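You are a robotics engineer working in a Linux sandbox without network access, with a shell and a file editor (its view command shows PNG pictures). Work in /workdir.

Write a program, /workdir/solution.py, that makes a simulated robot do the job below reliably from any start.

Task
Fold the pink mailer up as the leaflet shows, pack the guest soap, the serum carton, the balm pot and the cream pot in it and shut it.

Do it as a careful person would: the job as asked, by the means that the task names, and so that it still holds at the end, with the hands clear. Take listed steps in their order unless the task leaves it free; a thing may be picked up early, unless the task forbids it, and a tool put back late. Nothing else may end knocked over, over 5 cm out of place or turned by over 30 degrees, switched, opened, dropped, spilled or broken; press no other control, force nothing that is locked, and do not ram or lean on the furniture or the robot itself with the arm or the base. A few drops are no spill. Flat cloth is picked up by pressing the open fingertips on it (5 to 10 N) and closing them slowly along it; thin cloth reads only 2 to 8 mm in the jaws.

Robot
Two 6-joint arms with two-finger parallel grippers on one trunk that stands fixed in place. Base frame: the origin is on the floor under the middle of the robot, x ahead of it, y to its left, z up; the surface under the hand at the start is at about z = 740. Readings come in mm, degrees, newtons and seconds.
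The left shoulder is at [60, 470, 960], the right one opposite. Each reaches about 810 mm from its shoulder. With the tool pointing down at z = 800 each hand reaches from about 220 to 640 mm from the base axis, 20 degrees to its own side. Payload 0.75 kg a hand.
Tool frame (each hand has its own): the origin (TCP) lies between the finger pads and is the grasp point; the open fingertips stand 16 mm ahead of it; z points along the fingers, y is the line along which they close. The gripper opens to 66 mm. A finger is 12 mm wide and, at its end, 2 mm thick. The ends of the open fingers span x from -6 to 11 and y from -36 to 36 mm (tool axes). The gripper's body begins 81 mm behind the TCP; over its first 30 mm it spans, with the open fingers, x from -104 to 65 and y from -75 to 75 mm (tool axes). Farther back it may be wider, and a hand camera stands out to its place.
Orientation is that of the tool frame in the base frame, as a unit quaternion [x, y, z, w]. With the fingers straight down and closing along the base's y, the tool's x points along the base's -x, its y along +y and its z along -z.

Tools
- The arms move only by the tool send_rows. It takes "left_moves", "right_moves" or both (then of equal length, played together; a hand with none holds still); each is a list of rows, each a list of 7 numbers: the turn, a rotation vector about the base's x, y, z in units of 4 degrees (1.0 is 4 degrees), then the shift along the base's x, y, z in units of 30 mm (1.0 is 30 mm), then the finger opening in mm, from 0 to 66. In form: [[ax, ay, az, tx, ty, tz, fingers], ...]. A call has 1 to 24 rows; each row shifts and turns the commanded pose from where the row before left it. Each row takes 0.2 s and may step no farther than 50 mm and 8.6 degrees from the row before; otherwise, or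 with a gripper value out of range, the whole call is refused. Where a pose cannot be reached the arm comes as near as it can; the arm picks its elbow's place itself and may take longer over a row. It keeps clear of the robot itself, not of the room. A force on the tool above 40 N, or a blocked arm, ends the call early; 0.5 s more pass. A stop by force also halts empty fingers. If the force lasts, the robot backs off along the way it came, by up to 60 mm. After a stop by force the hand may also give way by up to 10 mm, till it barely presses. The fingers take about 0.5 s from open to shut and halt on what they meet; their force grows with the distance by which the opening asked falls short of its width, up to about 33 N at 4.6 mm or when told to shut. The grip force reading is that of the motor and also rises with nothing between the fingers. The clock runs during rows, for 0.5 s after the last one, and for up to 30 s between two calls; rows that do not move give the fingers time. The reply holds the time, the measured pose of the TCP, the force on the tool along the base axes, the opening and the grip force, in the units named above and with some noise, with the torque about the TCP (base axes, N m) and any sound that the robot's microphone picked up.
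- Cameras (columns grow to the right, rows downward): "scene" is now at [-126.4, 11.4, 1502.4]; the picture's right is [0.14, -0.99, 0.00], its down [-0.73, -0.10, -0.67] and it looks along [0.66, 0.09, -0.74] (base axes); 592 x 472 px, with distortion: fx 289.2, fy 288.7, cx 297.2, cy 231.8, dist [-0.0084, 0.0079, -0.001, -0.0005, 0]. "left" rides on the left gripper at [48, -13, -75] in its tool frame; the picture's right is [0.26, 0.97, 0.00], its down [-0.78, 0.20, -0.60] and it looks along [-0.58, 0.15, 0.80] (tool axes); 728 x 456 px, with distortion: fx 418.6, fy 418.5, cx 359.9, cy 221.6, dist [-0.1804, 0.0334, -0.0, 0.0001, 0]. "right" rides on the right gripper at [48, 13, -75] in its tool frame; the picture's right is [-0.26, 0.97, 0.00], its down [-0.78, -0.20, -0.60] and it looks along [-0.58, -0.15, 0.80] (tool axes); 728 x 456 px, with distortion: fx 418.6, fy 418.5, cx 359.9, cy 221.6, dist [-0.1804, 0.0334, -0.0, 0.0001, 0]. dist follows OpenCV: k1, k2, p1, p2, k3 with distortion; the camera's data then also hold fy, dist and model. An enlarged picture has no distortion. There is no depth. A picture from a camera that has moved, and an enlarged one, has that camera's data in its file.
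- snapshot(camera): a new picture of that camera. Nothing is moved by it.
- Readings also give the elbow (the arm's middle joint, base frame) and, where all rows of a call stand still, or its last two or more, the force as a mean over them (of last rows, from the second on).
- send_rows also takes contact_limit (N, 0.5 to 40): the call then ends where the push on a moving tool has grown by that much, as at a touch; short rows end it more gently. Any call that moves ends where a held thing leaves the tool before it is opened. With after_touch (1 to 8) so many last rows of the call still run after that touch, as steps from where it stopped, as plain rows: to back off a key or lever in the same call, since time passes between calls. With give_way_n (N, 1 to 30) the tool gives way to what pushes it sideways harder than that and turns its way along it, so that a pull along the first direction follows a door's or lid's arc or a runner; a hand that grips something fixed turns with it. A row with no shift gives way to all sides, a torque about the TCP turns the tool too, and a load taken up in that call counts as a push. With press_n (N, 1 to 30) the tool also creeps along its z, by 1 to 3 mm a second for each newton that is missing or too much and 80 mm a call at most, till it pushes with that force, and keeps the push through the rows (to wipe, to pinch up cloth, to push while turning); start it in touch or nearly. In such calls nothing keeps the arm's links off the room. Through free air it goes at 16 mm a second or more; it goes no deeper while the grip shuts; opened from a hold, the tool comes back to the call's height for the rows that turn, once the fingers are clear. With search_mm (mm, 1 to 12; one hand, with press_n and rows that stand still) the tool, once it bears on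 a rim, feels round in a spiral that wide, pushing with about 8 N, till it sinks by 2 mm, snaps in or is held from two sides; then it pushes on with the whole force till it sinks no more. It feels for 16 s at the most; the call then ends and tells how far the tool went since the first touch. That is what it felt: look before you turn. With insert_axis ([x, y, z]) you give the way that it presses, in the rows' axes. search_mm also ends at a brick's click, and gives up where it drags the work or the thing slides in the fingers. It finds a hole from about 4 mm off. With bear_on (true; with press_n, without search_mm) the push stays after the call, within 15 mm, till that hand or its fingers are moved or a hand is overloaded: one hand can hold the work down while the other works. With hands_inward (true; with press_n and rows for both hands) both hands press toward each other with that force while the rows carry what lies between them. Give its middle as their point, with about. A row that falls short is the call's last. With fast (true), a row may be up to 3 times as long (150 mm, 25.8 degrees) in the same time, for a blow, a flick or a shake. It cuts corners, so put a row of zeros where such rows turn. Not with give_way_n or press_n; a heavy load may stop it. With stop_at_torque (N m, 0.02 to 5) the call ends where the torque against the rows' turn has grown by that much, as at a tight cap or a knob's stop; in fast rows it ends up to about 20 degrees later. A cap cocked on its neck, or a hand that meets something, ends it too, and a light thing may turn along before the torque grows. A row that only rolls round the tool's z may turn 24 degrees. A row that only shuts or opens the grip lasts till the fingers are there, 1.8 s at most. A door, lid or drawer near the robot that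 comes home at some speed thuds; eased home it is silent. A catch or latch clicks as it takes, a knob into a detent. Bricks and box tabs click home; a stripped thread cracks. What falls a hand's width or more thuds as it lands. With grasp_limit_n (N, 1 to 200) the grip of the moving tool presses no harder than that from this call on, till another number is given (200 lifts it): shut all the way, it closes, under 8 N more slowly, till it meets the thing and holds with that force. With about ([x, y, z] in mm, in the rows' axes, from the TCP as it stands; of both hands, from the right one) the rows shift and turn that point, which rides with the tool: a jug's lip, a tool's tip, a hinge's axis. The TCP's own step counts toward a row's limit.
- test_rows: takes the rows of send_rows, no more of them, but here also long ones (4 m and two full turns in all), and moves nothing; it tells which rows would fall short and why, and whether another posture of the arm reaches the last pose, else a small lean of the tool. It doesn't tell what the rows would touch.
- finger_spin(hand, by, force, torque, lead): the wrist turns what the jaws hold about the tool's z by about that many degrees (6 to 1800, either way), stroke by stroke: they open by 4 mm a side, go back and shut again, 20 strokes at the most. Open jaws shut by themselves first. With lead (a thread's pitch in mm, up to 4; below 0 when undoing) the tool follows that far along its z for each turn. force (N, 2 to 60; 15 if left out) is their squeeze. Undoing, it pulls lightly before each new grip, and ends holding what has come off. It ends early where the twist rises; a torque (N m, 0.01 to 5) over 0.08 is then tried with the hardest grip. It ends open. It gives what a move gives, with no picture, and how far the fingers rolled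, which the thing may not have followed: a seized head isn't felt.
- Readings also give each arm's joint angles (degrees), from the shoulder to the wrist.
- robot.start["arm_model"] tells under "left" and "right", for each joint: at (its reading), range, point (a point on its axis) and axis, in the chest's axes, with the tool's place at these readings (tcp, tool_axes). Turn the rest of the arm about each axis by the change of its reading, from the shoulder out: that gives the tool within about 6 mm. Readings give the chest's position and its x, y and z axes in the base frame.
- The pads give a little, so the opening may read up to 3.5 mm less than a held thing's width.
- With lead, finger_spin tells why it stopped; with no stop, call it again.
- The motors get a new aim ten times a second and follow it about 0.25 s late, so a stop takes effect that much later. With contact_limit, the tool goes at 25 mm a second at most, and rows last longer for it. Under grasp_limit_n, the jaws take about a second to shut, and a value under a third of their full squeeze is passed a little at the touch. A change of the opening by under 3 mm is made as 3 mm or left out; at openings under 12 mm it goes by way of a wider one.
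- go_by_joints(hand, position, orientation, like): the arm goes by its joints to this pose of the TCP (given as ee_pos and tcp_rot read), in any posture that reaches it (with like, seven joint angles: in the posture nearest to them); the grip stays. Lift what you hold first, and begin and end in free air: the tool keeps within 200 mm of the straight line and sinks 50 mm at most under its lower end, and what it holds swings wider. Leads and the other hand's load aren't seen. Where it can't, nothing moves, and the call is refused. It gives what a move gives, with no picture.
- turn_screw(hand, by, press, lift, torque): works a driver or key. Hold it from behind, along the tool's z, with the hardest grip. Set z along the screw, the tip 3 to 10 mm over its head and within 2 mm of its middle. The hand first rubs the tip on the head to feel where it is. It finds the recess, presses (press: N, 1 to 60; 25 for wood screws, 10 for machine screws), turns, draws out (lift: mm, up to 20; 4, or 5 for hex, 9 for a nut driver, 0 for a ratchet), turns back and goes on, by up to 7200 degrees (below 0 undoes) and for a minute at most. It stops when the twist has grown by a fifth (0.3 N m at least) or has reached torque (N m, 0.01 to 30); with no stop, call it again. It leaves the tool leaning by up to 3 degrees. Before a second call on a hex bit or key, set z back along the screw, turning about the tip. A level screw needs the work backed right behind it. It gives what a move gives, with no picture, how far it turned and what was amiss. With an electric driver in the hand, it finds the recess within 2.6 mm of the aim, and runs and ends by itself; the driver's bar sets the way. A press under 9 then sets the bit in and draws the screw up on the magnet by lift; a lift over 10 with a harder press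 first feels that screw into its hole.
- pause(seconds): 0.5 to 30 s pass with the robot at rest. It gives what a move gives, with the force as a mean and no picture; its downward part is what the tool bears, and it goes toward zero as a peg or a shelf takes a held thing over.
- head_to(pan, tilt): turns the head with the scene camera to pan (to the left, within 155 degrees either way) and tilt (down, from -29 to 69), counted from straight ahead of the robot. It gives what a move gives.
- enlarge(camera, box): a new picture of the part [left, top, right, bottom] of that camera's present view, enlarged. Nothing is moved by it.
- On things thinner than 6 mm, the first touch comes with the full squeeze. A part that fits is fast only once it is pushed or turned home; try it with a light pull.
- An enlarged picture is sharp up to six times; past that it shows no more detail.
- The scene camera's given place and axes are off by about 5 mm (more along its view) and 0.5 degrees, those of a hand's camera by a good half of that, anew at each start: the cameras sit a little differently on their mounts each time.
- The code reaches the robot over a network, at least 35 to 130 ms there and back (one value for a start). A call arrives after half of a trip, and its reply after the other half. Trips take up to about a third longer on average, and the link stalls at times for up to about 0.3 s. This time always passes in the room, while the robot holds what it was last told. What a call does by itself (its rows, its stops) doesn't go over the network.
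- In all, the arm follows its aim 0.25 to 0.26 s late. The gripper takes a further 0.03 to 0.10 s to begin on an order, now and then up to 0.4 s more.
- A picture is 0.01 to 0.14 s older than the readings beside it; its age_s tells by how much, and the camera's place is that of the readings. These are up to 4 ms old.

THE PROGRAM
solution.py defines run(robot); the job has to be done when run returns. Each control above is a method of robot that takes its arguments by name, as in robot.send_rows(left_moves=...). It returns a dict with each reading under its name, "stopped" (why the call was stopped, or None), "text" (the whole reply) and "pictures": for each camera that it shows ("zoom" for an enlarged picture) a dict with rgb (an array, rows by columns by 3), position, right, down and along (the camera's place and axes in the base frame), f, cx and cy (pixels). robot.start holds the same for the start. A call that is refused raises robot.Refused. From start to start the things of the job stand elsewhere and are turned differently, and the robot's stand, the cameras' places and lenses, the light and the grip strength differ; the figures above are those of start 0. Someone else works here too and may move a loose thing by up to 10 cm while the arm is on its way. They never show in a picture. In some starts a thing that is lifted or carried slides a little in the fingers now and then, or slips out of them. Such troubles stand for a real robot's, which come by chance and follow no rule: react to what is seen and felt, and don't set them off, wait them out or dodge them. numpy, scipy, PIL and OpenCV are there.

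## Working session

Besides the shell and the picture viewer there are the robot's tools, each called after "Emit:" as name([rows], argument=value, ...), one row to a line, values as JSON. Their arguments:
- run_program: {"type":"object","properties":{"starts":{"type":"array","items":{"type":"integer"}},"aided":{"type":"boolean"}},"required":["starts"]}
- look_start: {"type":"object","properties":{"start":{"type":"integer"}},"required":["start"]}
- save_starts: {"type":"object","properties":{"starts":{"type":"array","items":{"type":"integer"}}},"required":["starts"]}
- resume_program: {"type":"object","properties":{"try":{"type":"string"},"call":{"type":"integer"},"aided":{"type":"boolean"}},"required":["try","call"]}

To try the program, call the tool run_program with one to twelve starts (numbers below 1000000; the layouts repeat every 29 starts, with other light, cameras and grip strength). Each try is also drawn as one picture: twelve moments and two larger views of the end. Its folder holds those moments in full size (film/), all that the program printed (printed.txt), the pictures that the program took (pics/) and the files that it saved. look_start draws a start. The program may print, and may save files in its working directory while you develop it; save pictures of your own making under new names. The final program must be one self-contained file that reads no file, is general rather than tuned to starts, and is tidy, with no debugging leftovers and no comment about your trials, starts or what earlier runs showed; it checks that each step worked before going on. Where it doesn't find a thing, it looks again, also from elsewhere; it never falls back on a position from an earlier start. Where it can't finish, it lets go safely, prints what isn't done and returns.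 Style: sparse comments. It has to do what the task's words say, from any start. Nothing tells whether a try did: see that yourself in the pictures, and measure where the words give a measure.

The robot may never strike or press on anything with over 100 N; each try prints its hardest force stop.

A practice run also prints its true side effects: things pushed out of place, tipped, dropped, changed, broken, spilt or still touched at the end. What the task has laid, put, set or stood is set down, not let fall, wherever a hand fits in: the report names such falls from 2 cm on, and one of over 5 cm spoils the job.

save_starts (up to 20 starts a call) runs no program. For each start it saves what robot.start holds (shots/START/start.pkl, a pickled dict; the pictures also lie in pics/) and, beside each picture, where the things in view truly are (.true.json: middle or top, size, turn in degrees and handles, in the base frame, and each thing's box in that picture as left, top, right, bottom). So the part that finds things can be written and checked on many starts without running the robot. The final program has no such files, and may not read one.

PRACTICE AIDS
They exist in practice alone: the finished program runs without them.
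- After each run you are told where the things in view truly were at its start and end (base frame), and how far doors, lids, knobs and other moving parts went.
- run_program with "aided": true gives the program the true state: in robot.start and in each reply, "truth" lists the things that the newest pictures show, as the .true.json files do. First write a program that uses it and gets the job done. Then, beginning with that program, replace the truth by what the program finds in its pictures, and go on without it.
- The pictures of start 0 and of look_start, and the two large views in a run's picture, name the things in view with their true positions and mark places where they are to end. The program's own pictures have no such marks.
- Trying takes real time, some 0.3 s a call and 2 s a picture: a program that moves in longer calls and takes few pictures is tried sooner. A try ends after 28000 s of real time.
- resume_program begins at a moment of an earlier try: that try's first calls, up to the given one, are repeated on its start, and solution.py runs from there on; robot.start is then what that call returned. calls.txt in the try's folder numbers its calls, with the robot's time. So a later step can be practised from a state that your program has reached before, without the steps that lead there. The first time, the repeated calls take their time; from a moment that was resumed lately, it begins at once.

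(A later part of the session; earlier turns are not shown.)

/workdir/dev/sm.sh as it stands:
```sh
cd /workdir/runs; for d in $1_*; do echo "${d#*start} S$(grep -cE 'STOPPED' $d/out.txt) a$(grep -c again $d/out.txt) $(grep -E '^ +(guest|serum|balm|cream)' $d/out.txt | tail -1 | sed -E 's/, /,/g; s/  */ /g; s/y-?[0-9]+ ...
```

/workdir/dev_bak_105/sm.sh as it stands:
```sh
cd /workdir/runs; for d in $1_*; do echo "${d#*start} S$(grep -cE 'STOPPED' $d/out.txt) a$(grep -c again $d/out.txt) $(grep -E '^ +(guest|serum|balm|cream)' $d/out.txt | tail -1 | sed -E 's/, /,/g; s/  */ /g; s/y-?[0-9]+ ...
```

Emit:
run_program(starts=[2012,2013,2014,2015,2016,2017,2018,2019,2020,2021,2022,2023], aided=true)

```text
start 2012: the program ran to its end; ended at 1007 s after 528 calls; force stops 0; side effects: none; picture: runs/106_start2012/film.png
truly, at the start (base frame, mm): pink mailer middle [330.0, -57.0, 741.0], turned -98.0 degrees; guest soap middle [335.0, 347.0, 758.0], turned 1.0 degrees; pink mailer inside top [334.0, -58.0, 743.0], turned -98.0 degrees; serum carton middle [427.0, 440.0, 759.0], turned -8.0 degrees; balm pot middle [428.0, 344.0, 757.0], turned 7.0 degrees; cream pot middle [337.0, 443.0, 759.0], turned -15.0 degrees; pink mailer left front ear middle [262.0, 68.0, 741.0], turned to -0.0 degrees (shut 90.0, open 0.0); pink mailer left outer wall middle [347.0, 64.0, 741.0], turned to -0.0 degrees (shut 90.0, open 0.0); pink mailer left wall top middle [351.0, 96.0, 741.0], turned to 0.0 degrees (shut 90.0, open 0.0); pink mailer front wall middle [246.0, -46.0, 741.0], turned to 0.0 degrees (shut 90.0, open 0.0); pink mailer left inner wall middle [355.0, 128.0, 741.0], turned to 0.0 degrees (shut 90.0, open 0.0); pink mailer left back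 ear middle [429.0, 45.0, 741.0], turned to 0.0 degrees (shut 90.0, open 0.0); pink mailer back wall middle [415.0, -69.0, 741.0], turned to -0.0 degrees (shut 90.0, open 0.0); pink mailer right front ear middle [232.0, -160.0, 741.0], turned to -0.0 degrees (shut 90.0, open 0.0); pink mailer left lid wing middle [513.0, 23.0, 741.0], turned to 0.0 degrees (shut 90.0, open 0.0); pink mailer right outer wall middle [314.0, -179.0, 741.0], turned to -0.0 degrees (shut 90.0, open 0.0)
truly, at the end (base frame, mm): pink mailer middle [357.0, -9.0, 741.0], turned -98.0 degrees; cream pot middle [339.0, 1.0, 754.0], turned 12.0 degrees; orange cloth middle [344.0, -523.0, 765.0], its own corners [[430.0, -498.0, 745.0], [412.0, -568.0, 745.0], [378.0, -565.0, 750.0], [283.0, -440.0, 745.0]], 26% lying open; sample board middle [383.0, 393.0, 744.0], turned -3.0 degrees; cloth tray middle [360.0, -525.0, 752.0], turned -90.0 degrees; mailer leaflet middle [652.0, 302.0, 873.0], turned -91.0 degrees; pink mailer right wall top middle [344.0, -98.0, 799.0], turned to 93.1 degrees (shut 90.0, open 0.0)
truly, parts that move: pink mailer left front ear turns from 90 (shut) to 0 (open) degrees: -0 at the start, -69.9 to 172 on the way, 89.5 at the end; pink mailer left outer wall turns from 90 (shut) to 0 (open) degrees: -0 at the start, -0 to 90.5 on the way, 89.5 at the end; pink mailer left wall top turns from 90 (shut) to 0 (open) degrees: 0 at the start, 0 to 99.1 on the way, 91.8 at the end; pink mailer front wall turns from 90 (shut) to 0 (open) degrees: 0 at the start, 0 to 158.6 on the way, 89.3 at the end; pink mailer left inner wall turns from 90 (shut) to 0 (open) degrees: 0 at the start, 0 to 110.5 on the way, 87.5 at the end; pink mailer left back ear turns from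 90 (shut) to 0 (open) degrees: 0 at the start, -48.7 to 172 on the way, 89.5 at the end; pink mailer back wall turns from 90 (shut) to 0 (open) degrees: -0 at the start, -0 to 155.2 on the way, 91.2 at the end; pink mailer right front ear turns from 90 (shut) to 0 (open) degrees: -0 at the start, -69.9 to 157.3 on the way, 89.5 at the end

start 2013: the program ran to its end; ended at 984 s after 522 calls; force stops 0; side effects: none; picture: runs/106_start2013/film.png
truly, at the start (base frame, mm): pink mailer middle [277.0, -18.0, 741.0], turned -76.0 degrees; guest soap middle [265.0, 372.0, 758.0], turned -35.0 degrees; pink mailer inside top [281.0, -17.0, 743.0], turned -76.0 degrees; serum carton middle [394.0, 393.0, 759.0], turned -44.0 degrees; balm pot middle [338.0, 315.0, 757.0], turned -29.0 degrees; cream pot middle [323.0, 448.0, 759.0], turned -51.0 degrees; pink mailer back wall middle [360.0, 3.0, 741.0], turned to -0.0 degrees (shut 90.0, open 0.0); pink mailer left outer wall middle [247.0, 101.0, 741.0], turned to -0.0 degrees (shut 90.0, open 0.0); pink mailer front wall middle [194.0, -39.0, 741.0], turned to 0.0 degrees (shut 90.0, open 0.0); pink mailer left back ear middle [330.0, 114.0, 741.0], turned to 0.0 degrees (shut 90.0, open 0.0); pink mailer left wall top middle [238.0, 132.0, 741.0], turned to 0.0 degrees (shut 90.0, open 0.0); pink mailer right outer wall middle [307.0, -137.0, 741.0], turned to -0.0 degrees (shut 90.0, open 0.0); pink mailer lid middle [441.0, 24.0, 741.0], turned to -0.0 degrees (shut 90.0, open 0.0); pink mailer right back ear middle [387.0, -108.0, 741.0], turned to 0.0 degrees (shut 90.0, open 0.0); pink mailer left inner wall middle [231.0, 163.0, 741.0], turned to 0.0 degrees (shut 90.0, open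 0.0); pink mailer left lid wing middle [416.0, 124.0, 741.0], turned to 0.0 degrees (shut 90.0, open 0.0)
truly, at the end (base frame, mm): pink mailer middle [349.0, -9.0, 741.0], turned -97.0 degrees; cream pot middle [326.0, -2.0, 754.0], turned 95.0 degrees; orange cloth middle [293.0, -475.0, 765.0], its own corners [[379.0, -449.0, 745.0], [361.0, -519.0, 745.0], [327.0, -516.0, 750.0], [232.0, -392.0, 745.0]], 27% lying open; cloth tray middle [308.0, -476.0, 752.0], turned -90.0 degrees; sample board middle [330.0, 381.0, 744.0], turned -39.0 degrees; mailer leaflet middle [583.0, 370.0, 873.0], turned -91.0 degrees; pink mailer right wall top middle [337.0, -99.0, 799.0], turned to 93.4 degrees (shut 90.0, open 0.0); pink mailer right outer wall middle [337.0, -102.0, 771.0], turned to 89.5 degrees (shut 90.0, open 0.0)
truly, parts that move: pink mailer back wall turns from 90 (shut) to 0 (open) degrees: -0 at the start, -0 to 156.7 on the way, 91.1 at the end; pink mailer left outer wall turns from 90 (shut) to 0 (open) degrees: -0 at the start, -0.1 to 90.5 on the way, 89.5 at the end; pink mailer front wall turns from 90 (shut) to 0 (open) degrees: 0 at the start, 0 to 159.2 on the way, 89.3 at the end; pink mailer left back ear turns from 90 (shut) to 0 (open) degrees: 0 at the start, -54.2 to 172 on the way, 89.5 at the end; pink mailer left wall top turns from 90 (shut) to 0 (open) degrees: 0 at the start, 0 to 99.2 on the way, 93.8 at the end; pink mailer right outer wall turns from 90 (shut) to 0 (open) degrees: -0 at the start, -0 to 90.5 on the way, 89.5 at the end; pink mailer lid turns from 90 (shut) to 0 (open) degrees: -0 at the start, -4.9 to 91.5 on the way, 91.5 at the end; pink mailer right back ear turns from 90 (shut) to 0 (open) degrees: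 0 at the start, -28.1 to 158.8 on the way, 89.5 at the end

start 2014: the program ran to its end; ended at 968 s after 489 calls; force stops 0; side effects: none; picture: runs/106_start2014/film.png
truly, at the start (base frame, mm): pink mailer middle [333.0, -95.0, 741.0], turned -110.0 degrees; guest soap middle [337.0, 444.0, 758.0], turned -153.0 degrees; pink mailer inside top [337.0, -96.0, 743.0], turned -110.0 degrees; serum carton middle [296.0, 319.0, 759.0], turned -162.0 degrees; balm pot middle [252.0, 405.0, 757.0], turned -147.0 degrees; cream pot middle [378.0, 357.0, 759.0], turned -169.0 degrees; pink mailer left front ear middle [294.0, 42.0, 741.0], turned to -0.0 degrees (shut 90.0, open 0.0); pink mailer left outer wall middle [375.0, 20.0, 741.0], turned to -0.0 degrees (shut 90.0, open 0.0); pink mailer front wall middle [253.0, -65.0, 741.0], turned to 0.0 degrees (shut 90.0, open 0.0); pink mailer left wall top middle [387.0, 51.0, 741.0], turned to 0.0 degrees (shut 90.0, open 0.0); pink mailer left inner wall middle [397.0, 81.0, 741.0], turned to 0.0 degrees (shut 90.0, open 0.0); sample board middle [315.0, 382.0, 744.0], turned -157.0 degrees; pink mailer left back ear middle [452.0, -16.0, 741.0], turned to 0.0 degrees (shut 90.0, open 0.0); pink mailer back wall middle [414.0, -124.0, 741.0], turned to -0.0 degrees (shut 90.0, open 0.0); pink mailer right front ear middle [215.0, -173.0, 741.0], turned to -0.0 degrees (shut 90.0, open 0.0); pink mailer right outer wall middle [291.0, -210.0, 741.0], turned to -0.0 degrees (shut 90.0, open 0.0)
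truly, at the end (base frame, mm): pink mailer middle [345.0, -13.0, 741.0], turned -97.0 degrees; cream pot middle [324.0, -5.0, 754.0], turned 148.0 degrees; orange cloth middle [294.0, -523.0, 765.0], its own corners [[380.0, -498.0, 745.0], [362.0, -568.0, 745.0], [328.0, -565.0, 750.0], [233.0, -440.0, 745.0]], 26% lying open; sample board middle [315.0, 382.0, 744.0], turned -157.0 degrees; cloth tray middle [310.0, -525.0, 752.0], turned -90.0 degrees; mailer leaflet middle [594.0, 295.0, 873.0], turned -89.0 degrees; pink mailer right wall top middle [334.0, -103.0, 799.0], turned to 93.7 degrees (shut 90.0, open 0.0); pink mailer right outer wall middle [334.0, -106.0, 771.0], turned to 89.5 degrees (shut 90.0, open 0.0)
truly, parts that move: pink mailer left front ear turns from 90 (shut) to 0 (open) degrees: -0 at the start, -71.1 to 172 on the way, 89.5 at the end; pink mailer left outer wall turns from 90 (shut) to 0 (open) degrees: -0 at the start, -0.1 to 90.5 on the way, 89.5 at the end; pink mailer front wall turns from 90 (shut) to 0 (open) degrees: 0 at the start, 0 to 159.1 on the way, 89.3 at the end; pink mailer left wall top turns from 90 (shut) to 0 (open) degrees: 0 at the start, 0 to 98.4 on the way, 93.4 at the end; pink mailer left inner wall turns from 90 (shut) to 0 (open) degrees: 0 at the start, 0 to 111 on the way, 85.9 at the end; pink mailer left back ear turns from 90 (shut) to 0 (open) degrees: 0 at the start, -49.6 to 172 on the way, 89.5 at the end; pink mailer back wall turns from 90 (shut) to 0 (open) degrees: -0 at the start, -0 to 155.4 on the way, 90.9 at the end; pink mailer right front ear turns from 90 (shut) to 0 (open) degrees: -0 at the start, -71.1 to 156.3 on the way, 89.5 at the end

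start 2015: the program ran to its end; ended at 1031 s after 557 calls; force stops 0; side effects: none; picture: runs/106_start2015/film.png
truly, at the start (base frame, mm): pink mailer middle [331.0, -92.0, 741.0], turned -65.0 degrees; guest soap middle [404.0, 449.0, 758.0], turned -139.0 degrees; pink mailer inside top [335.0, -90.0, 743.0], turned -65.0 degrees; serum carton middle [393.0, 319.0, 759.0], turned -148.0 degrees; balm pot middle [331.0, 392.0, 757.0], turned -133.0 degrees; cream pot middle [464.0, 374.0, 759.0], turned -155.0 degrees; pink mailer left outer wall middle [279.0, 19.0, 741.0], turned to -0.0 degrees (shut 90.0, open 0.0); pink mailer left wall top middle [266.0, 48.0, 741.0], turned to 0.0 degrees (shut 90.0, open 0.0); pink mailer left inner wall middle [252.0, 77.0, 741.0], turned to 0.0 degrees (shut 90.0, open 0.0); pink mailer left back ear middle [359.0, 47.0, 741.0], turned to 0.0 degrees (shut 90.0, open 0.0); pink mailer left front ear middle [206.0, -23.0, 741.0], turned to -0.0 degrees (shut 90.0, open 0.0); pink mailer back wall middle [409.0, -56.0, 741.0], turned to -0.0 degrees (shut 90.0, open 0.0); pink mailer front wall middle [254.0, -128.0, 741.0], turned to 0.0 degrees (shut 90.0, open 0.0); pink mailer left lid wing middle [442.0, 73.0, 741.0], turned to 0.0 degrees (shut 90.0, open 0.0); sample board middle [397.0, 384.0, 744.0], turned -143.0 degrees; pink mailer lid middle [485.0, -21.0, 741.0], turned to -0.0 degrees (shut 90.0, open 0.0)
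truly, at the end (base frame, mm): pink mailer middle [347.0, -14.0, 741.0], turned -99.0 degrees; cream pot middle [327.0, -5.0, 754.0], turned -131.0 degrees; orange cloth middle [394.0, -523.0, 765.0], its own corners [[480.0, -498.0, 745.0], [462.0, -568.0, 745.0], [428.0, -565.0, 750.0], [333.0, -440.0, 745.0]], 26% lying open; sample board middle [397.0, 384.0, 744.0], turned -143.0 degrees; cloth tray middle [410.0, -525.0, 752.0], turned -90.0 degrees; pink mailer right wall top middle [334.0, -103.0, 799.0], turned to 94.1 degrees (shut 90.0, open 0.0); pink mailer right outer wall middle [333.0, -106.0, 771.0], turned to 89.5 degrees (shut 90.0, open 0.0)
truly, parts that move: pink mailer left outer wall turns from 90 (shut) to 0 (open) degrees: -0 at the start, -0.1 to 90.5 on the way, 89.5 at the end; pink mailer left wall top turns from 90 (shut) to 0 (open) degrees: 0 at the start, 0 to 98.8 on the way, 94.3 at the end; pink mailer left inner wall turns from 90 (shut) to 0 (open) degrees: 0 at the start, 0 to 110.9 on the way, 85 at the end; pink mailer left back ear turns from 90 (shut) to 0 (open) degrees: 0 at the start, -55.2 to 172 on the way, 89.5 at the end; pink mailer left front ear turns from 90 (shut) to 0 (open) degrees: -0 at the start, -72.2 to 172 on the way, 89.5 at the end; pink mailer back wall turns from 90 (shut) to 0 (open) degrees: -0 at the start, -0 to 157 on the way, 90.9 at the end; pink mailer front wall turns from 90 (shut) to 0 (open) degrees: 0 at the start, 0 to 159.3 on the way, 89.3 at the end; pink mailer left lid wing turns from 90 (shut) to 0 (open) degrees: 0 at the start, 0 to 172 on the way, 94.2 at the end

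start 2016: the program ran to its end; ended at 1010 s after 522 calls; force stops 0; side effects: none; picture: runs/106_start2016/film.png
truly, at the start (base frame, mm): pink mailer middle [303.0, -82.0, 741.0], turned -95.0 degrees; guest soap middle [312.0, 438.0, 758.0], turned -104.0 degrees; pink mailer inside top [307.0, -82.0, 743.0], turned -95.0 degrees; serum carton middle [378.0, 325.0, 759.0], turned -113.0 degrees; balm pot middle [285.0, 349.0, 757.0], turned -98.0 degrees; cream pot middle [404.0, 411.0, 759.0], turned -120.0 degrees; pink mailer left outer wall middle [313.0, 40.0, 741.0], turned to -0.0 degrees (shut 90.0, open 0.0); pink mailer left front ear middle [229.0, 40.0, 741.0], turned to -0.0 degrees (shut 90.0, open 0.0); pink mailer left wall top middle [316.0, 73.0, 741.0], turned to 0.0 degrees (shut 90.0, open 0.0); pink mailer front wall middle [218.0, -75.0, 741.0], turned to 0.0 degrees (shut 90.0, open 0.0); pink mailer left inner wall middle [319.0, 104.0, 741.0], turned to 0.0 degrees (shut 90.0, open 0.0); pink mailer left back ear middle [397.0, 26.0, 741.0], turned to 0.0 degrees (shut 90.0, open 0.0); pink mailer back wall middle [388.0, -89.0, 741.0], turned to -0.0 degrees (shut 90.0, open 0.0); pink mailer left lid wing middle [482.0, 7.0, 741.0], turned to 0.0 degrees (shut 90.0, open 0.0); pink mailer right outer wall middle [293.0, -204.0, 741.0], turned to -0.0 degrees (shut 90.0, open 0.0); pink mailer right front ear middle [210.0, -189.0, 741.0], turned to -0.0 degrees (shut 90.0, open 0.0)
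truly, at the end (base frame, mm): pink mailer middle [352.0, -15.0, 741.0], turned -98.0 degrees; cream pot middle [329.0, -4.0, 754.0], turned -164.0 degrees; orange cloth middle [294.0, -523.0, 765.0], its own corners [[380.0, -498.0, 745.0], [362.0, -568.0, 745.0], [328.0, -565.0, 750.0], [233.0, -440.0, 745.0]], 26% lying open; sample board middle [343.0, 380.0, 744.0], turned -108.0 degrees; cloth tray middle [310.0, -525.0, 752.0], turned -90.0 degrees; mailer leaflet middle [586.0, 318.0, 873.0], turned -89.0 degrees; pink mailer right wall top middle [339.0, -104.0, 799.0], turned to 94.1 degrees (shut 90.0, open 0.0); pink mailer right outer wall middle [338.0, -108.0, 771.0], turned to 89.5 degrees (shut 90.0, open 0.0)
truly, parts that move: pink mailer left outer wall turns from 90 (shut) to 0 (open) degrees: -0 at the start, -0.1 to 90.5 on the way, 89.5 at the end; pink mailer left front ear turns from 90 (shut) to 0 (open) degrees: -0 at the start, -70.6 to 172 on the way, 89.5 at the end; pink mailer left wall top turns from 90 (shut) to 0 (open) degrees: 0 at the start, 0 to 99 on the way, 93.5 at the end; pink mailer front wall turns from 90 (shut) to 0 (open) degrees: 0 at the start, 0 to 158.8 on the way, 89.3 at the end; pink mailer left inner wall turns from 90 (shut) to 0 (open) degrees: 0 at the start, 0 to 110.8 on the way, 85.7 at the end; pink mailer left back ear turns from 90 (shut) to 0 (open) degrees: 0 at the start, -54.6 to 171.8 on the way, 89.5 at the end; pink mailer back wall turns from 90 (shut) to 0 (open) degrees: -0 at the start, -0 to 156.7 on the way, 91.2 at the end; pink mailer left lid wing turns from 90 (shut) to 0 (open) degrees: 0 at the start, 0 to 172 on the way, 94.9 at the end

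start 2017: the program ran to its end; ended at 995 s after 517 calls; force stops 0; side effects: none; picture: runs/106_start2017/film.png
truly, at the start (base frame, mm): pink mailer middle [277.0, -99.0, 741.0], turned -107.0 degrees; guest soap middle [333.0, 280.0, 758.0], turned 15.0 degrees; pink mailer inside top [281.0, -100.0, 743.0], turned -107.0 degrees; serum carton middle [399.0, 393.0, 759.0], turned 6.0 degrees; balm pot middle [424.0, 300.0, 757.0], turned 21.0 degrees; cream pot middle [312.0, 374.0, 759.0], turned -1.0 degrees; pink mailer left outer wall middle [312.0, 19.0, 741.0], turned to -0.0 degrees (shut 90.0, open 0.0); pink mailer left wall top middle [322.0, 50.0, 741.0], turned to 0.0 degrees (shut 90.0, open 0.0); pink mailer left front ear middle [230.0, 35.0, 741.0], turned to -0.0 degrees (shut 90.0, open 0.0); pink mailer left inner wall middle [331.0, 80.0, 741.0], turned to 0.0 degrees (shut 90.0, open 0.0); pink mailer left back ear middle [391.0, -13.0, 741.0], turned to 0.0 degrees (shut 90.0, open 0.0); pink mailer front wall middle [195.0, -74.0, 741.0], turned to 0.0 degrees (shut 90.0, open 0.0); pink mailer back wall middle [359.0, -123.0, 741.0], turned to -0.0 degrees (shut 90.0, open 0.0); pink mailer left lid wing middle [470.0, -49.0, 741.0], turned to 0.0 degrees (shut 90.0, open 0.0); pink mailer lid middle [439.0, -148.0, 741.0], turned to -0.0 degrees (shut 90.0, open 0.0); mailer leaflet middle [600.0, 325.0, 873.0], turned -90.0 degrees
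truly, at the end (base frame, mm): pink mailer middle [350.0, -10.0, 741.0], turned -99.0 degrees; cream pot middle [329.0, -5.0, 754.0], turned 171.0 degrees; orange cloth middle [294.0, -523.0, 765.0], its own corners [[380.0, -498.0, 745.0], [362.0, -568.0, 745.0], [328.0, -565.0, 750.0], [233.0, -440.0, 745.0]], 26% lying open; cloth tray middle [310.0, -525.0, 752.0], turned -90.0 degrees; sample board middle [368.0, 336.0, 744.0], turned 11.0 degrees; mailer leaflet middle [600.0, 325.0, 873.0], turned -90.0 degrees; pink mailer right wall top middle [337.0, -99.0, 799.0], turned to 94.4 degrees (shut 90.0, open 0.0)
truly, parts that move: pink mailer left outer wall turns from 90 (shut) to 0 (open) degrees: -0 at the start, -0.1 to 90.5 on the way, 89.5 at the end; pink mailer left wall top turns from 90 (shut) to 0 (open) degrees: 0 at the start, 0 to 99.1 on the way, 93.6 at the end; pink mailer left front ear turns from 90 (shut) to 0 (open) degrees: -0 at the start, -69.3 to 172 on the way, 89.5 at the end; pink mailer left inner wall turns from 90 (shut) to 0 (open) degrees: 0 at the start, 0 to 109.4 on the way, 85.7 at the end; pink mailer left back ear turns from 90 (shut) to 0 (open) degrees: 0 at the start, -61.7 to 170.2 on the way, 89.5 at the end; pink mailer front wall turns from 90 (shut) to 0 (open) degrees: 0 at the start, 0 to 158.4 on the way, 89.3 at the end; pink mailer back wall turns from 90 (shut) to 0 (open) degrees: -0 at the start, -0 to 158.8 on the way, 90.9 at the end; pink mailer left lid wing turns from 90 (shut) to 0 (open) degrees: 0 at the start, 0 to 172 on the way, 94.9 at the end

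start 2018: the program ran to its end; ended at 998 s after 511 calls; force stops 0; side effects: none; picture: runs/106_start2018/film.png
truly, at the start (base frame, mm): pink mailer middle [421.0, -128.0, 741.0], turned -121.0 degrees; guest soap middle [521.0, 331.0, 758.0], turned 134.0 degrees; pink mailer inside top [424.0, -130.0, 743.0], turned -121.0 degrees; serum carton middle [390.0, 335.0, 759.0], turned 125.0 degrees; balm pot middle [460.0, 401.0, 757.0], turned 140.0 degrees; cream pot middle [449.0, 267.0, 759.0], turned 118.0 degrees; sample board middle [455.0, 335.0, 744.0], turned 130.0 degrees; pink mailer front wall middle [348.0, -84.0, 741.0], turned to 0.0 degrees (shut 90.0, open 0.0); pink mailer left front ear middle [409.0, 14.0, 741.0], turned to -0.0 degrees (shut 90.0, open 0.0); pink mailer right front ear middle [290.0, -183.0, 741.0], turned to -0.0 degrees (shut 90.0, open 0.0); pink mailer left outer wall middle [485.0, -23.0, 741.0], turned to -0.0 degrees (shut 90.0, open 0.0); pink mailer left wall top middle [501.0, 4.0, 741.0], turned to 0.0 degrees (shut 90.0, open 0.0); pink mailer right outer wall middle [357.0, -233.0, 741.0], turned to -0.0 degrees (shut 90.0, open 0.0); pink mailer left inner wall middle [518.0, 31.0, 741.0], turned to 0.0 degrees (shut 90.0, open 0.0); pink mailer right wall top middle [341.0, -261.0, 741.0], turned to 0.0 degrees (shut 90.0, open 0.0); pink mailer back wall middle [494.0, -173.0, 741.0], turned to -0.0 degrees (shut 90.0, open 0.0)
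truly, at the end (base frame, mm): pink mailer middle [346.0, -15.0, 741.0], turned -98.0 degrees; cream pot middle [326.0, -7.0, 754.0], turned 82.0 degrees; orange cloth middle [394.0, -574.0, 765.0], its own corners [[480.0, -548.0, 745.0], [462.0, -618.0, 745.0], [428.0, -615.0, 750.0], [333.0, -490.0, 745.0]], 26% lying open; cloth tray middle [410.0, -575.0, 752.0], turned -90.0 degrees; sample board middle [455.0, 335.0, 744.0], turned 130.0 degrees; pink mailer right wall top middle [333.0, -104.0, 799.0], turned to 94.2 degrees (shut 90.0, open 0.0)
truly, parts that move: pink mailer front wall turns from 90 (shut) to 0 (open) degrees: 0 at the start, 0 to 158.8 on the way, 89.3 at the end; pink mailer left front ear turns from 90 (shut) to 0 (open) degrees: -0 at the start, -70.3 to 172 on the way, 89.5 at the end; pink mailer right front ear turns from 90 (shut) to 0 (open) degrees: -0 at the start, -70.3 to 162.6 on the way, 89.5 at the end; pink mailer left outer wall turns from 90 (shut) to 0 (open) degrees: -0 at the start, -0.1 to 90.5 on the way, 89.5 at the end; pink mailer left wall top turns from 90 (shut) to 0 (open) degrees: 0 at the start, 0 to 98.6 on the way, 93.6 at the end; pink mailer right outer wall turns from 90 (shut) to 0 (open) degrees: -0 at the start, -0 to 90.5 on the way, 89.5 at the end; pink mailer left inner wall turns from 90 (shut) to 0 (open) degrees: 0 at the start, 0 to 109.1 on the way, 85.7 at the end; pink mailer right wall top turns from 90 (shut) to 0 (open) degrees: 0 at the start, 0 to 98.8 on the way, 94.2 at the end

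start 2019: the program ran to its end; ended at 1009 s after 541 calls; force stops 0; side effects: none; picture: runs/106_start2019/film.png
truly, at the start (base frame, mm): pink mailer middle [367.0, -97.0, 741.0], turned -98.0 degrees; guest soap middle [462.0, 315.0, 758.0], turned 133.0 degrees; pink mailer inside top [371.0, -97.0, 743.0], turned -98.0 degrees; serum carton middle [331.0, 322.0, 759.0], turned 124.0 degrees; balm pot middle [402.0, 386.0, 757.0], turned 139.0 degrees; cream pot middle [389.0, 253.0, 759.0], turned 117.0 degrees; pink mailer left outer wall middle [383.0, 25.0, 741.0], turned to -0.0 degrees (shut 90.0, open 0.0); pink mailer left front ear middle [298.0, 28.0, 741.0], turned to -0.0 degrees (shut 90.0, open 0.0); pink mailer front wall middle [282.0, -86.0, 741.0], turned to 0.0 degrees (shut 90.0, open 0.0); pink mailer left wall top middle [387.0, 57.0, 741.0], turned to 0.0 degrees (shut 90.0, open 0.0); pink mailer left back ear middle [465.0, 6.0, 741.0], turned to 0.0 degrees (shut 90.0, open 0.0); pink mailer back wall middle [452.0, -108.0, 741.0], turned to -0.0 degrees (shut 90.0, open 0.0); pink mailer left inner wall middle [391.0, 88.0, 741.0], turned to 0.0 degrees (shut 90.0, open 0.0); sample board middle [396.0, 320.0, 744.0], turned 129.0 degrees; pink mailer right front ear middle [268.0, -200.0, 741.0], turned to -0.0 degrees (shut 90.0, open 0.0); pink mailer right outer wall middle [351.0, -218.0, 741.0], turned to -0.0 degrees (shut 90.0, open 0.0)
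truly, at the end (base frame, mm): pink mailer middle [353.0, -11.0, 741.0], turned -98.0 degrees; guest soap middle [339.0, -59.0, 753.0], turned 169.0 degrees; cream pot middle [332.0, -2.0, 754.0], turned 82.0 degrees; orange cloth middle [344.0, -573.0, 765.0], its own corners [[430.0, -548.0, 745.0], [412.0, -618.0, 745.0], [378.0, -615.0, 750.0], [283.0, -490.0, 745.0]], 26% lying open; cloth tray middle [360.0, -575.0, 752.0], turned -90.0 degrees; sample board middle [396.0, 320.0, 744.0], turned 129.0 degrees; mailer leaflet middle [650.0, 275.0, 873.0], turned -90.0 degrees; pink mailer right wall top middle [340.0, -101.0, 799.0], turned to 93.8 degrees (shut 90.0, open 0.0)
truly, parts that move: pink mailer left outer wall turns from 90 (shut) to 0 (open) degrees: -0 at the start, -0.1 to 90.5 on the way, 89.5 at the end; pink mailer left front ear turns from 90 (shut) to 0 (open) degrees: -0 at the start, -71.8 to 172 on the way, 89.5 at the end; pink mailer front wall turns from 90 (shut) to 0 (open) degrees: 0 at the start, 0 to 159.4 on the way, 89.3 at the end; pink mailer left wall top turns from 90 (shut) to 0 (open) degrees: 0 at the start, 0 to 98.5 on the way, 93.5 at the end; pink mailer left back ear turns from 90 (shut) to 0 (open) degrees: 0 at the start, -57.8 to 172 on the way, 89.5 at the end; pink mailer back wall turns from 90 (shut) to 0 (open) degrees: -0 at the start, -0 to 157.8 on the way, 90.9 at the end; pink mailer left inner wall turns from 90 (shut) to 0 (open) degrees: 0 at the start, 0 to 110.5 on the way, 85.8 at the end; pink mailer right front ear turns from 90 (shut) to 0 (open) degrees: -0 at the start, -71.8 to 157.5 on the way, 89.5 at the end

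start 2020: the program ran to its end; ended at 963 s after 497 calls; force stops 0; side effects: none; picture: runs/106_start2020/film.png
truly, at the start (base frame, mm): pink mailer middle [359.0, -59.0, 741.0], turned -83.0 degrees; guest soap middle [423.0, 424.0, 758.0], turned -164.0 degrees; pink mailer inside top [363.0, -58.0, 743.0], turned -83.0 degrees; serum carton middle [358.0, 311.0, 759.0], turned -173.0 degrees; balm pot middle [333.0, 403.0, 757.0], turned -158.0 degrees; cream pot middle [446.0, 331.0, 759.0], turned 180.0 degrees; pink mailer left front ear middle [261.0, 45.0, 741.0], turned to -0.0 degrees (shut 90.0, open 0.0); pink mailer left outer wall middle [344.0, 63.0, 741.0], turned to -0.0 degrees (shut 90.0, open 0.0); pink mailer front wall middle [274.0, -69.0, 741.0], turned to 0.0 degrees (shut 90.0, open 0.0); pink mailer left wall top middle [340.0, 95.0, 741.0], turned to 0.0 degrees (shut 90.0, open 0.0); pink mailer left inner wall middle [336.0, 127.0, 741.0], turned to 0.0 degrees (shut 90.0, open 0.0); pink mailer left back ear middle [429.0, 65.0, 741.0], turned to 0.0 degrees (shut 90.0, open 0.0); pink mailer back wall middle [444.0, -48.0, 741.0], turned to -0.0 degrees (shut 90.0, open 0.0); pink mailer right front ear middle [289.0, -183.0, 741.0], turned to -0.0 degrees (shut 90.0, open 0.0); pink mailer right outer wall middle [373.0, -180.0, 741.0], turned to -0.0 degrees (shut 90.0, open 0.0); sample board middle [389.0, 368.0, 744.0], turned -168.0 degrees
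truly, at the end (base frame, mm): pink mailer middle [353.0, -17.0, 741.0], turned -98.0 degrees; cream pot middle [330.0, -6.0, 754.0], turned 136.0 degrees; orange cloth middle [394.0, -523.0, 765.0], its own corners [[480.0, -498.0, 745.0], [462.0, -568.0, 745.0], [428.0, -565.0, 750.0], [333.0, -440.0, 745.0]], 26% lying open; cloth tray middle [410.0, -525.0, 752.0], turned -90.0 degrees; sample board middle [389.0, 368.0, 744.0], turned -168.0 degrees; pink mailer right wall top middle [340.0, -106.0, 799.0], turned to 93.8 degrees (shut 90.0, open 0.0); pink mailer right outer wall middle [340.0, -109.0, 771.0], turned to 89.5 degrees (shut 90.0, open 0.0)
truly, parts that move: pink mailer left front ear turns from 90 (shut) to 0 (open) degrees: -0 at the start, -71.4 to 172 on the way, 89.5 at the end; pink mailer left outer wall turns from 90 (shut) to 0 (open) degrees: -0 at the start, -0.1 to 90.5 on the way, 89.5 at the end; pink mailer front wall turns from 90 (shut) to 0 (open) degrees: 0 at the start, 0 to 159.2 on the way, 89.3 at the end; pink mailer left wall top turns from 90 (shut) to 0 (open) degrees: 0 at the start, 0 to 99.1 on the way, 93.8 at the end; pink mailer left inner wall turns from 90 (shut) to 0 (open) degrees: 0 at the start, 0 to 110.6 on the way, 85.5 at the end; pink mailer left back ear turns from 90 (shut) to 0 (open) degrees: 0 at the start, -57.7 to 172 on the way, 89.5 at the end; pink mailer back wall turns from 90 (shut) to 0 (open) degrees: -0 at the start, -0 to 157.7 on the way, 91 at the end; pink mailer right front ear turns from 90 (shut) to 0 (open) degrees: -0 at the start, -71.4 to 158.5 on the way, 89.5 at the end

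start 2021: the program ran to its end; ended at 956 s after 507 calls; force stops 0; side effects: none; picture: runs/106_start2021/film.png
truly, at the start (base frame, mm): pink mailer middle [411.0, -125.0, 741.0], turned -116.0 degrees; guest soap middle [392.0, 300.0, 758.0], turned -98.0 degrees; pink mailer inside top [414.0, -126.0, 743.0], turned -116.0 degrees; serum carton middle [469.0, 194.0, 759.0], turned -107.0 degrees; balm pot middle [374.0, 209.0, 757.0], turned -92.0 degrees; cream pot middle [486.0, 283.0, 759.0], turned -114.0 degrees; pink mailer front wall middle [334.0, -88.0, 741.0], turned to 0.0 degrees (shut 90.0, open 0.0); pink mailer left front ear middle [384.0, 15.0, 741.0], turned to -0.0 degrees (shut 90.0, open 0.0); pink mailer left outer wall middle [464.0, -14.0, 741.0], turned to -0.0 degrees (shut 90.0, open 0.0); pink mailer left wall top middle [478.0, 15.0, 741.0], turned to 0.0 degrees (shut 90.0, open 0.0); pink mailer right front ear middle [285.0, -192.0, 741.0], turned to -0.0 degrees (shut 90.0, open 0.0); pink mailer left inner wall middle [491.0, 44.0, 741.0], turned to 0.0 degrees (shut 90.0, open 0.0); pink mailer back wall middle [488.0, -162.0, 741.0], turned to -0.0 degrees (shut 90.0, open 0.0); pink mailer left back ear middle [536.0, -57.0, 741.0], turned to 0.0 degrees (shut 90.0, open 0.0); pink mailer right outer wall middle [358.0, -235.0, 741.0], turned to -0.0 degrees (shut 90.0, open 0.0); pink mailer right wall top middle [344.0, -264.0, 741.0], turned to 0.0 degrees (shut 90.0, open 0.0)
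truly, at the end (base frame, mm): pink mailer middle [349.0, -14.0, 741.0], turned -98.0 degrees; guest soap middle [334.0, -60.0, 753.0], turned 169.0 degrees; cream pot middle [327.0, -5.0, 754.0], turned -150.0 degrees; orange cloth middle [444.0, -574.0, 765.0], its own corners [[530.0, -548.0, 745.0], [512.0, -618.0, 745.0], [478.0, -615.0, 750.0], [383.0, -490.0, 745.0]], 26% lying open; cloth tray middle [460.0, -575.0, 752.0], turned -90.0 degrees; sample board middle [429.0, 246.0, 744.0], turned -102.0 degrees; pink mailer right wall top middle [336.0, -103.0, 799.0], turned to 91.7 degrees (shut 90.0, open 0.0); pink mailer right outer wall middle [336.0, -106.0, 771.0], turned to 89.5 degrees (shut 90.0, open 0.0)
truly, parts that move: pink mailer front wall turns from 90 (shut) to 0 (open) degrees: 0 at the start, 0 to 159 on the way, 89.3 at the end; pink mailer left front ear turns from 90 (shut) to 0 (open) degrees: -0 at the start, -71.2 to 172 on the way, 89.5 at the end; pink mailer left outer wall turns from 90 (shut) to 0 (open) degrees: -0 at the start, -0.1 to 90.5 on the way, 89.5 at the end; pink mailer left wall top turns from 90 (shut) to 0 (open) degrees: 0 at the start, 0 to 98.9 on the way, 94.2 at the end; pink mailer right front ear turns from 90 (shut) to 0 (open) degrees: -0 at the start, -71.2 to 159.2 on the way, 89.5 at the end; pink mailer left inner wall turns from 90 (shut) to 0 (open) degrees: 0 at the start, 0 to 110.2 on the way, 85 at the end; pink mailer back wall turns from 90 (shut) to 0 (open) degrees: -0 at the start, -0 to 156.3 on the way, 90.9 at the end; pink mailer left back ear turns from 90 (shut) to 0 (open) degrees: 0 at the start, -53.3 to 172 on the way, 89.5 at the end

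start 2022: the program ran to its end; ended at 977 s after 525 calls; force stops 0; side effects: none; picture: runs/106_start2022/film.png
truly, at the start (base frame, mm): pink mailer middle [387.0, -92.0, 741.0], turned -108.0 degrees; guest soap middle [513.0, 326.0, 758.0], turned 162.0 degrees; pink mailer inside top [391.0, -93.0, 743.0], turned -108.0 degrees; serum carton middle [396.0, 268.0, 759.0], turned 153.0 degrees; balm pot middle [426.0, 359.0, 757.0], turned 168.0 degrees; cream pot middle [481.0, 236.0, 759.0], turned 146.0 degrees; pink mailer front wall middle [306.0, -65.0, 741.0], turned to 0.0 degrees (shut 90.0, open 0.0); pink mailer left front ear middle [344.0, 44.0, 741.0], turned to -0.0 degrees (shut 90.0, open 0.0); pink mailer left outer wall middle [426.0, 24.0, 741.0], turned to -0.0 degrees (shut 90.0, open 0.0); sample board middle [454.0, 298.0, 744.0], turned 158.0 degrees; pink mailer left wall top middle [436.0, 55.0, 741.0], turned to 0.0 degrees (shut 90.0, open 0.0); pink mailer back wall middle [468.0, -119.0, 741.0], turned to -0.0 degrees (shut 90.0, open 0.0); pink mailer right front ear middle [271.0, -174.0, 741.0], turned to -0.0 degrees (shut 90.0, open 0.0); pink mailer left back ear middle [503.0, -10.0, 741.0], turned to 0.0 degrees (shut 90.0, open 0.0); pink mailer left inner wall middle [446.0, 85.0, 741.0], turned to 0.0 degrees (shut 90.0, open 0.0); pink mailer right outer wall middle [348.0, -208.0, 741.0], turned to -0.0 degrees (shut 90.0, open 0.0)
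truly, at the end (base frame, mm): pink mailer middle [341.0, -18.0, 741.0], turned -97.0 degrees; guest soap middle [329.0, -63.0, 753.0], turned 173.0 degrees; cream pot middle [318.0, -9.0, 754.0], turned 106.0 degrees; orange cloth middle [394.0, -523.0, 765.0], its own corners [[480.0, -498.0, 745.0], [462.0, -568.0, 745.0], [428.0, -565.0, 750.0], [333.0, -440.0, 745.0]], 26% lying open; cloth tray middle [410.0, -525.0, 752.0], turned -90.0 degrees; sample board middle [454.0, 298.0, 744.0], turned 158.0 degrees; pink mailer right wall top middle [329.0, -107.0, 799.0], turned to 93.6 degrees (shut 90.0, open 0.0); pink mailer right outer wall middle [329.0, -110.0, 771.0], turned to 89.5 degrees (shut 90.0, open 0.0)
truly, parts that move: pink mailer front wall turns from 90 (shut) to 0 (open) degrees: 0 at the start, 0 to 159.6 on the way, 89.3 at the end; pink mailer left front ear turns from 90 (shut) to 0 (open) degrees: -0 at the start, -72.6 to 172 on the way, 89.5 at the end; pink mailer left outer wall turns from 90 (shut) to 0 (open) degrees: -0 at the start, -0.1 to 90.5 on the way, 89.5 at the end; pink mailer left wall top turns from 90 (shut) to 0 (open) degrees: 0 at the start, 0 to 99 on the way, 94 at the end; pink mailer back wall turns from 90 (shut) to 0 (open) degrees: -0 at the start, -0 to 155.5 on the way, 91 at the end; pink mailer right front ear turns from 90 (shut) to 0 (open) degrees: -0 at the start, -72.6 to 154.7 on the way, 89.5 at the end; pink mailer left back ear turns from 90 (shut) to 0 (open) degrees: 0 at the start, -49.9 to 172 on the way, 89.5 at the end; pink mailer left inner wall turns from 90 (shut) to 0 (open) degrees: 0 at the start, 0 to 110.9 on the way, 85.3 at the end

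start 2023: the program ran to its end; ended at 1053 s after 544 calls; force stops 0; side effects: none; picture: runs/106_start2023/film.png
truly, at the start (base frame, mm): pink mailer middle [312.0, -98.0, 741.0], turned -75.0 degrees; guest soap middle [336.0, 355.0, 758.0], turned -95.0 degrees; pink mailer inside top [316.0, -97.0, 743.0], turned -75.0 degrees; serum carton middle [420.0, 254.0, 759.0], turned -104.0 degrees; balm pot middle [324.0, 263.0, 757.0], turned -89.0 degrees; cream pot middle [432.0, 343.0, 759.0], turned -111.0 degrees; sample board middle [377.0, 303.0, 744.0], turned -99.0 degrees; pink mailer left back ear middle [365.0, 34.0, 741.0], turned to 0.0 degrees (shut 90.0, open 0.0); pink mailer back wall middle [395.0, -77.0, 741.0], turned to -0.0 degrees (shut 90.0, open 0.0); pink mailer left outer wall middle [281.0, 20.0, 741.0], turned to -0.0 degrees (shut 90.0, open 0.0); pink mailer left wall top middle [273.0, 51.0, 741.0], turned to 0.0 degrees (shut 90.0, open 0.0); pink mailer left lid wing middle [451.0, 44.0, 741.0], turned to 0.0 degrees (shut 90.0, open 0.0); pink mailer lid middle [476.0, -56.0, 741.0], turned to -0.0 degrees (shut 90.0, open 0.0); pink mailer left inner wall middle [265.0, 82.0, 741.0], turned to 0.0 degrees (shut 90.0, open 0.0); pink mailer left front ear middle [202.0, -9.0, 741.0], turned to -0.0 degrees (shut 90.0, open 0.0); pink mailer front wall middle [229.0, -120.0, 741.0], turned to 0.0 degrees (shut 90.0, open 0.0)
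truly, at the end (base frame, mm): pink mailer middle [343.0, -13.0, 741.0], turned -98.0 degrees; guest soap middle [330.0, -60.0, 753.0], turned 169.0 degrees; cream pot middle [324.0, -7.0, 754.0], turned -51.0 degrees; orange cloth middle [344.0, -523.0, 765.0], its own corners [[430.0, -498.0, 745.0], [412.0, -568.0, 745.0], [378.0, -565.0, 750.0], [283.0, -440.0, 745.0]], 26% lying open; cloth tray middle [360.0, -525.0, 752.0], turned -90.0 degrees; sample board middle [377.0, 303.0, 744.0], turned -99.0 degrees; mailer leaflet middle [625.0, 317.0, 873.0], turned -94.0 degrees; pink mailer right wall top middle [332.0, -102.0, 799.0], turned to 94.5 degrees (shut 90.0, open 0.0); pink mailer right outer wall middle [331.0, -106.0, 771.0], turned to 89.5 degrees (shut 90.0, open 0.0)
truly, parts that move: pink mailer left back ear turns from 90 (shut) to 0 (open) degrees: 0 at the start, -55.3 to 172 on the way, 89.5 at the end; pink mailer back wall turns from 90 (shut) to 0 (open) degrees: -0 at the start, -0 to 157 on the way, 90.9 at the end; pink mailer left outer wall turns from 90 (shut) to 0 (open) degrees: -0 at the start, -0 to 90.5 on the way, 89.5 at the end; pink mailer left wall top turns from 90 (shut) to 0 (open) degrees: 0 at the start, 0 to 98.8 on the way, 94.1 at the end; pink mailer left lid wing turns from 90 (shut) to 0 (open) degrees: 0 at the start, 0 to 172 on the way, 94.3 at the end; pink mailer lid turns from 90 (shut) to 0 (open) degrees: -0 at the start, -5.1 to 91.5 on the way, 91.5 at the end; pink mailer left inner wall turns from 90 (shut) to 0 (open) degrees: 0 at the start, 0 to 110.8 on the way, 85.1 at the end; pink mailer left front ear turns from 90 (shut) to 0 (open) degrees: -0 at the start, -70.3 to 172 on the way, 89.5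 at the end
```

```bash
cd /workdir/dev; bash sm.sh 106; grep -h 'side?' ../runs/106*/out.txt | awk '{printf "%s/%s ",$3,$4}'
```

```text
2012 S0 a0  [48,-7,13]t0 [-52,-9,14]t0 [-11,25,12]t0 [-7,-24,14]t0 | 1 cl1 fl5 p-5.3  None [ 2 -1 -2][10 7 22] [ 1 -1 -2][-6 3 22]  
2013 S0 a0  [47,-8,13]t0 [-55,-5,14]t0 [-9,26,12]t0 [-7,-24,14]t0 | 1 cl1 fl5 p-3.9  None [-1 0 -1][ 7 4 23] [ 0 -2 -1][-7 5 20]  
2014 S0 a0  [48,-9,13]t0 [-51,-7,14]t0 [-9,26,12]t0 [-7,-24,14]t0 | 1 cl1 fl4 p-4.6  None [-1 -1 -1][ 8 4 22] [ 0 -1 -1][-7 4 22]  
2015 S1 a0  [46,-9,13]t0 [-55,-5,14]t0 [-10,25,12]t0 [-7,-23,14]t0 | 1 cl1 fl4 p-4.1  None [ 0 1 -1][ 8 5 23] [ 0 0 -1][-6 4 23]  
2016 S0 a0  [48,-8,13]t0 [-53,-9,14]t0 [-8,22,12]t0 [-8,-25,14]t0 | 1 cl1 fl5 p-3.9  None [-1 -1 -1][ 7 5 23] [ 0 -1 -1][-7 4 21]  
2017 S0 a0  [46,-7,13]t0 [-53,-7,14]t0 [-10,24,12]t0 [-5,-22,14]t0 | 1 cl1 fl4 p-3.9  None [-1 0 -1][ 5 3 28] [0 0 0][-7 5 23]  
2018 S0 a0  [47,-7,13]t0 [-56,-4,14]t0 [-7,24,12]t0 [-7,-22,14]t0 | 1 cl1 fl4 p-4.2  None [-1 0 -2][ 7 5 30] [ 1 -1 -1][-8 5 21]  
2019 S0 a0  [48,-7,13]t0 [-55,-4,14]t0 [-9,24,12]t0 [-8,-23,14]t0 | 1 cl1 fl4 p-4.8  None [ 0 -1 -2][ 7 4 22] [ 0 1 -1][-6 5 22]  
2020 S0 a0  [46,-9,13]t0 [-53,-3,14]t0 [-9,27,12]t0 [-9,-25,14]t0 | 1 cl1 fl4 p-4.4  None [ 1 -1 -1][ 9 4 22] [ 0 -1 -1][-7 5 21]  
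2021 S0 a0  [48,-10,13]t0 [-52,-6,14]t0 [-8,22,12]t0 [-6,-24,14]t0 | 1 cl1 fl4 p-4.0  None [-1 0 0][ 4 4 23] [ 0 0 -1][-8 4 21]  
2022 S0 a0  [46,-7,13]t0 [-55,-8,14]t0 [-10,25,12]t0 [-6,-25,14]t0 | 1 cl1 fl5 p-4.1  None [ 0 1 -1][ 8 5 23] [0 1 0][-7 4 22]  
2023 S2 a0  [47,-9,13]t0 [-53,-8,14]t0 [-9,23,12]t0 [-5,-23,14]t0 | 1 cl1 fl4 p-4.1  None [ 0 0 -1][ 8 4 21] [ 0 0 -1][-7 4 22]  
188/2 189/2 185/2 187/2 191/2 192/1 193/3 187/3 188/2 188/2 194/2 187/1 185/3 186/3 187/4 187/3 190/1 189/3 189/2 190/3 210/2 210/2 191/1 190/1 
```

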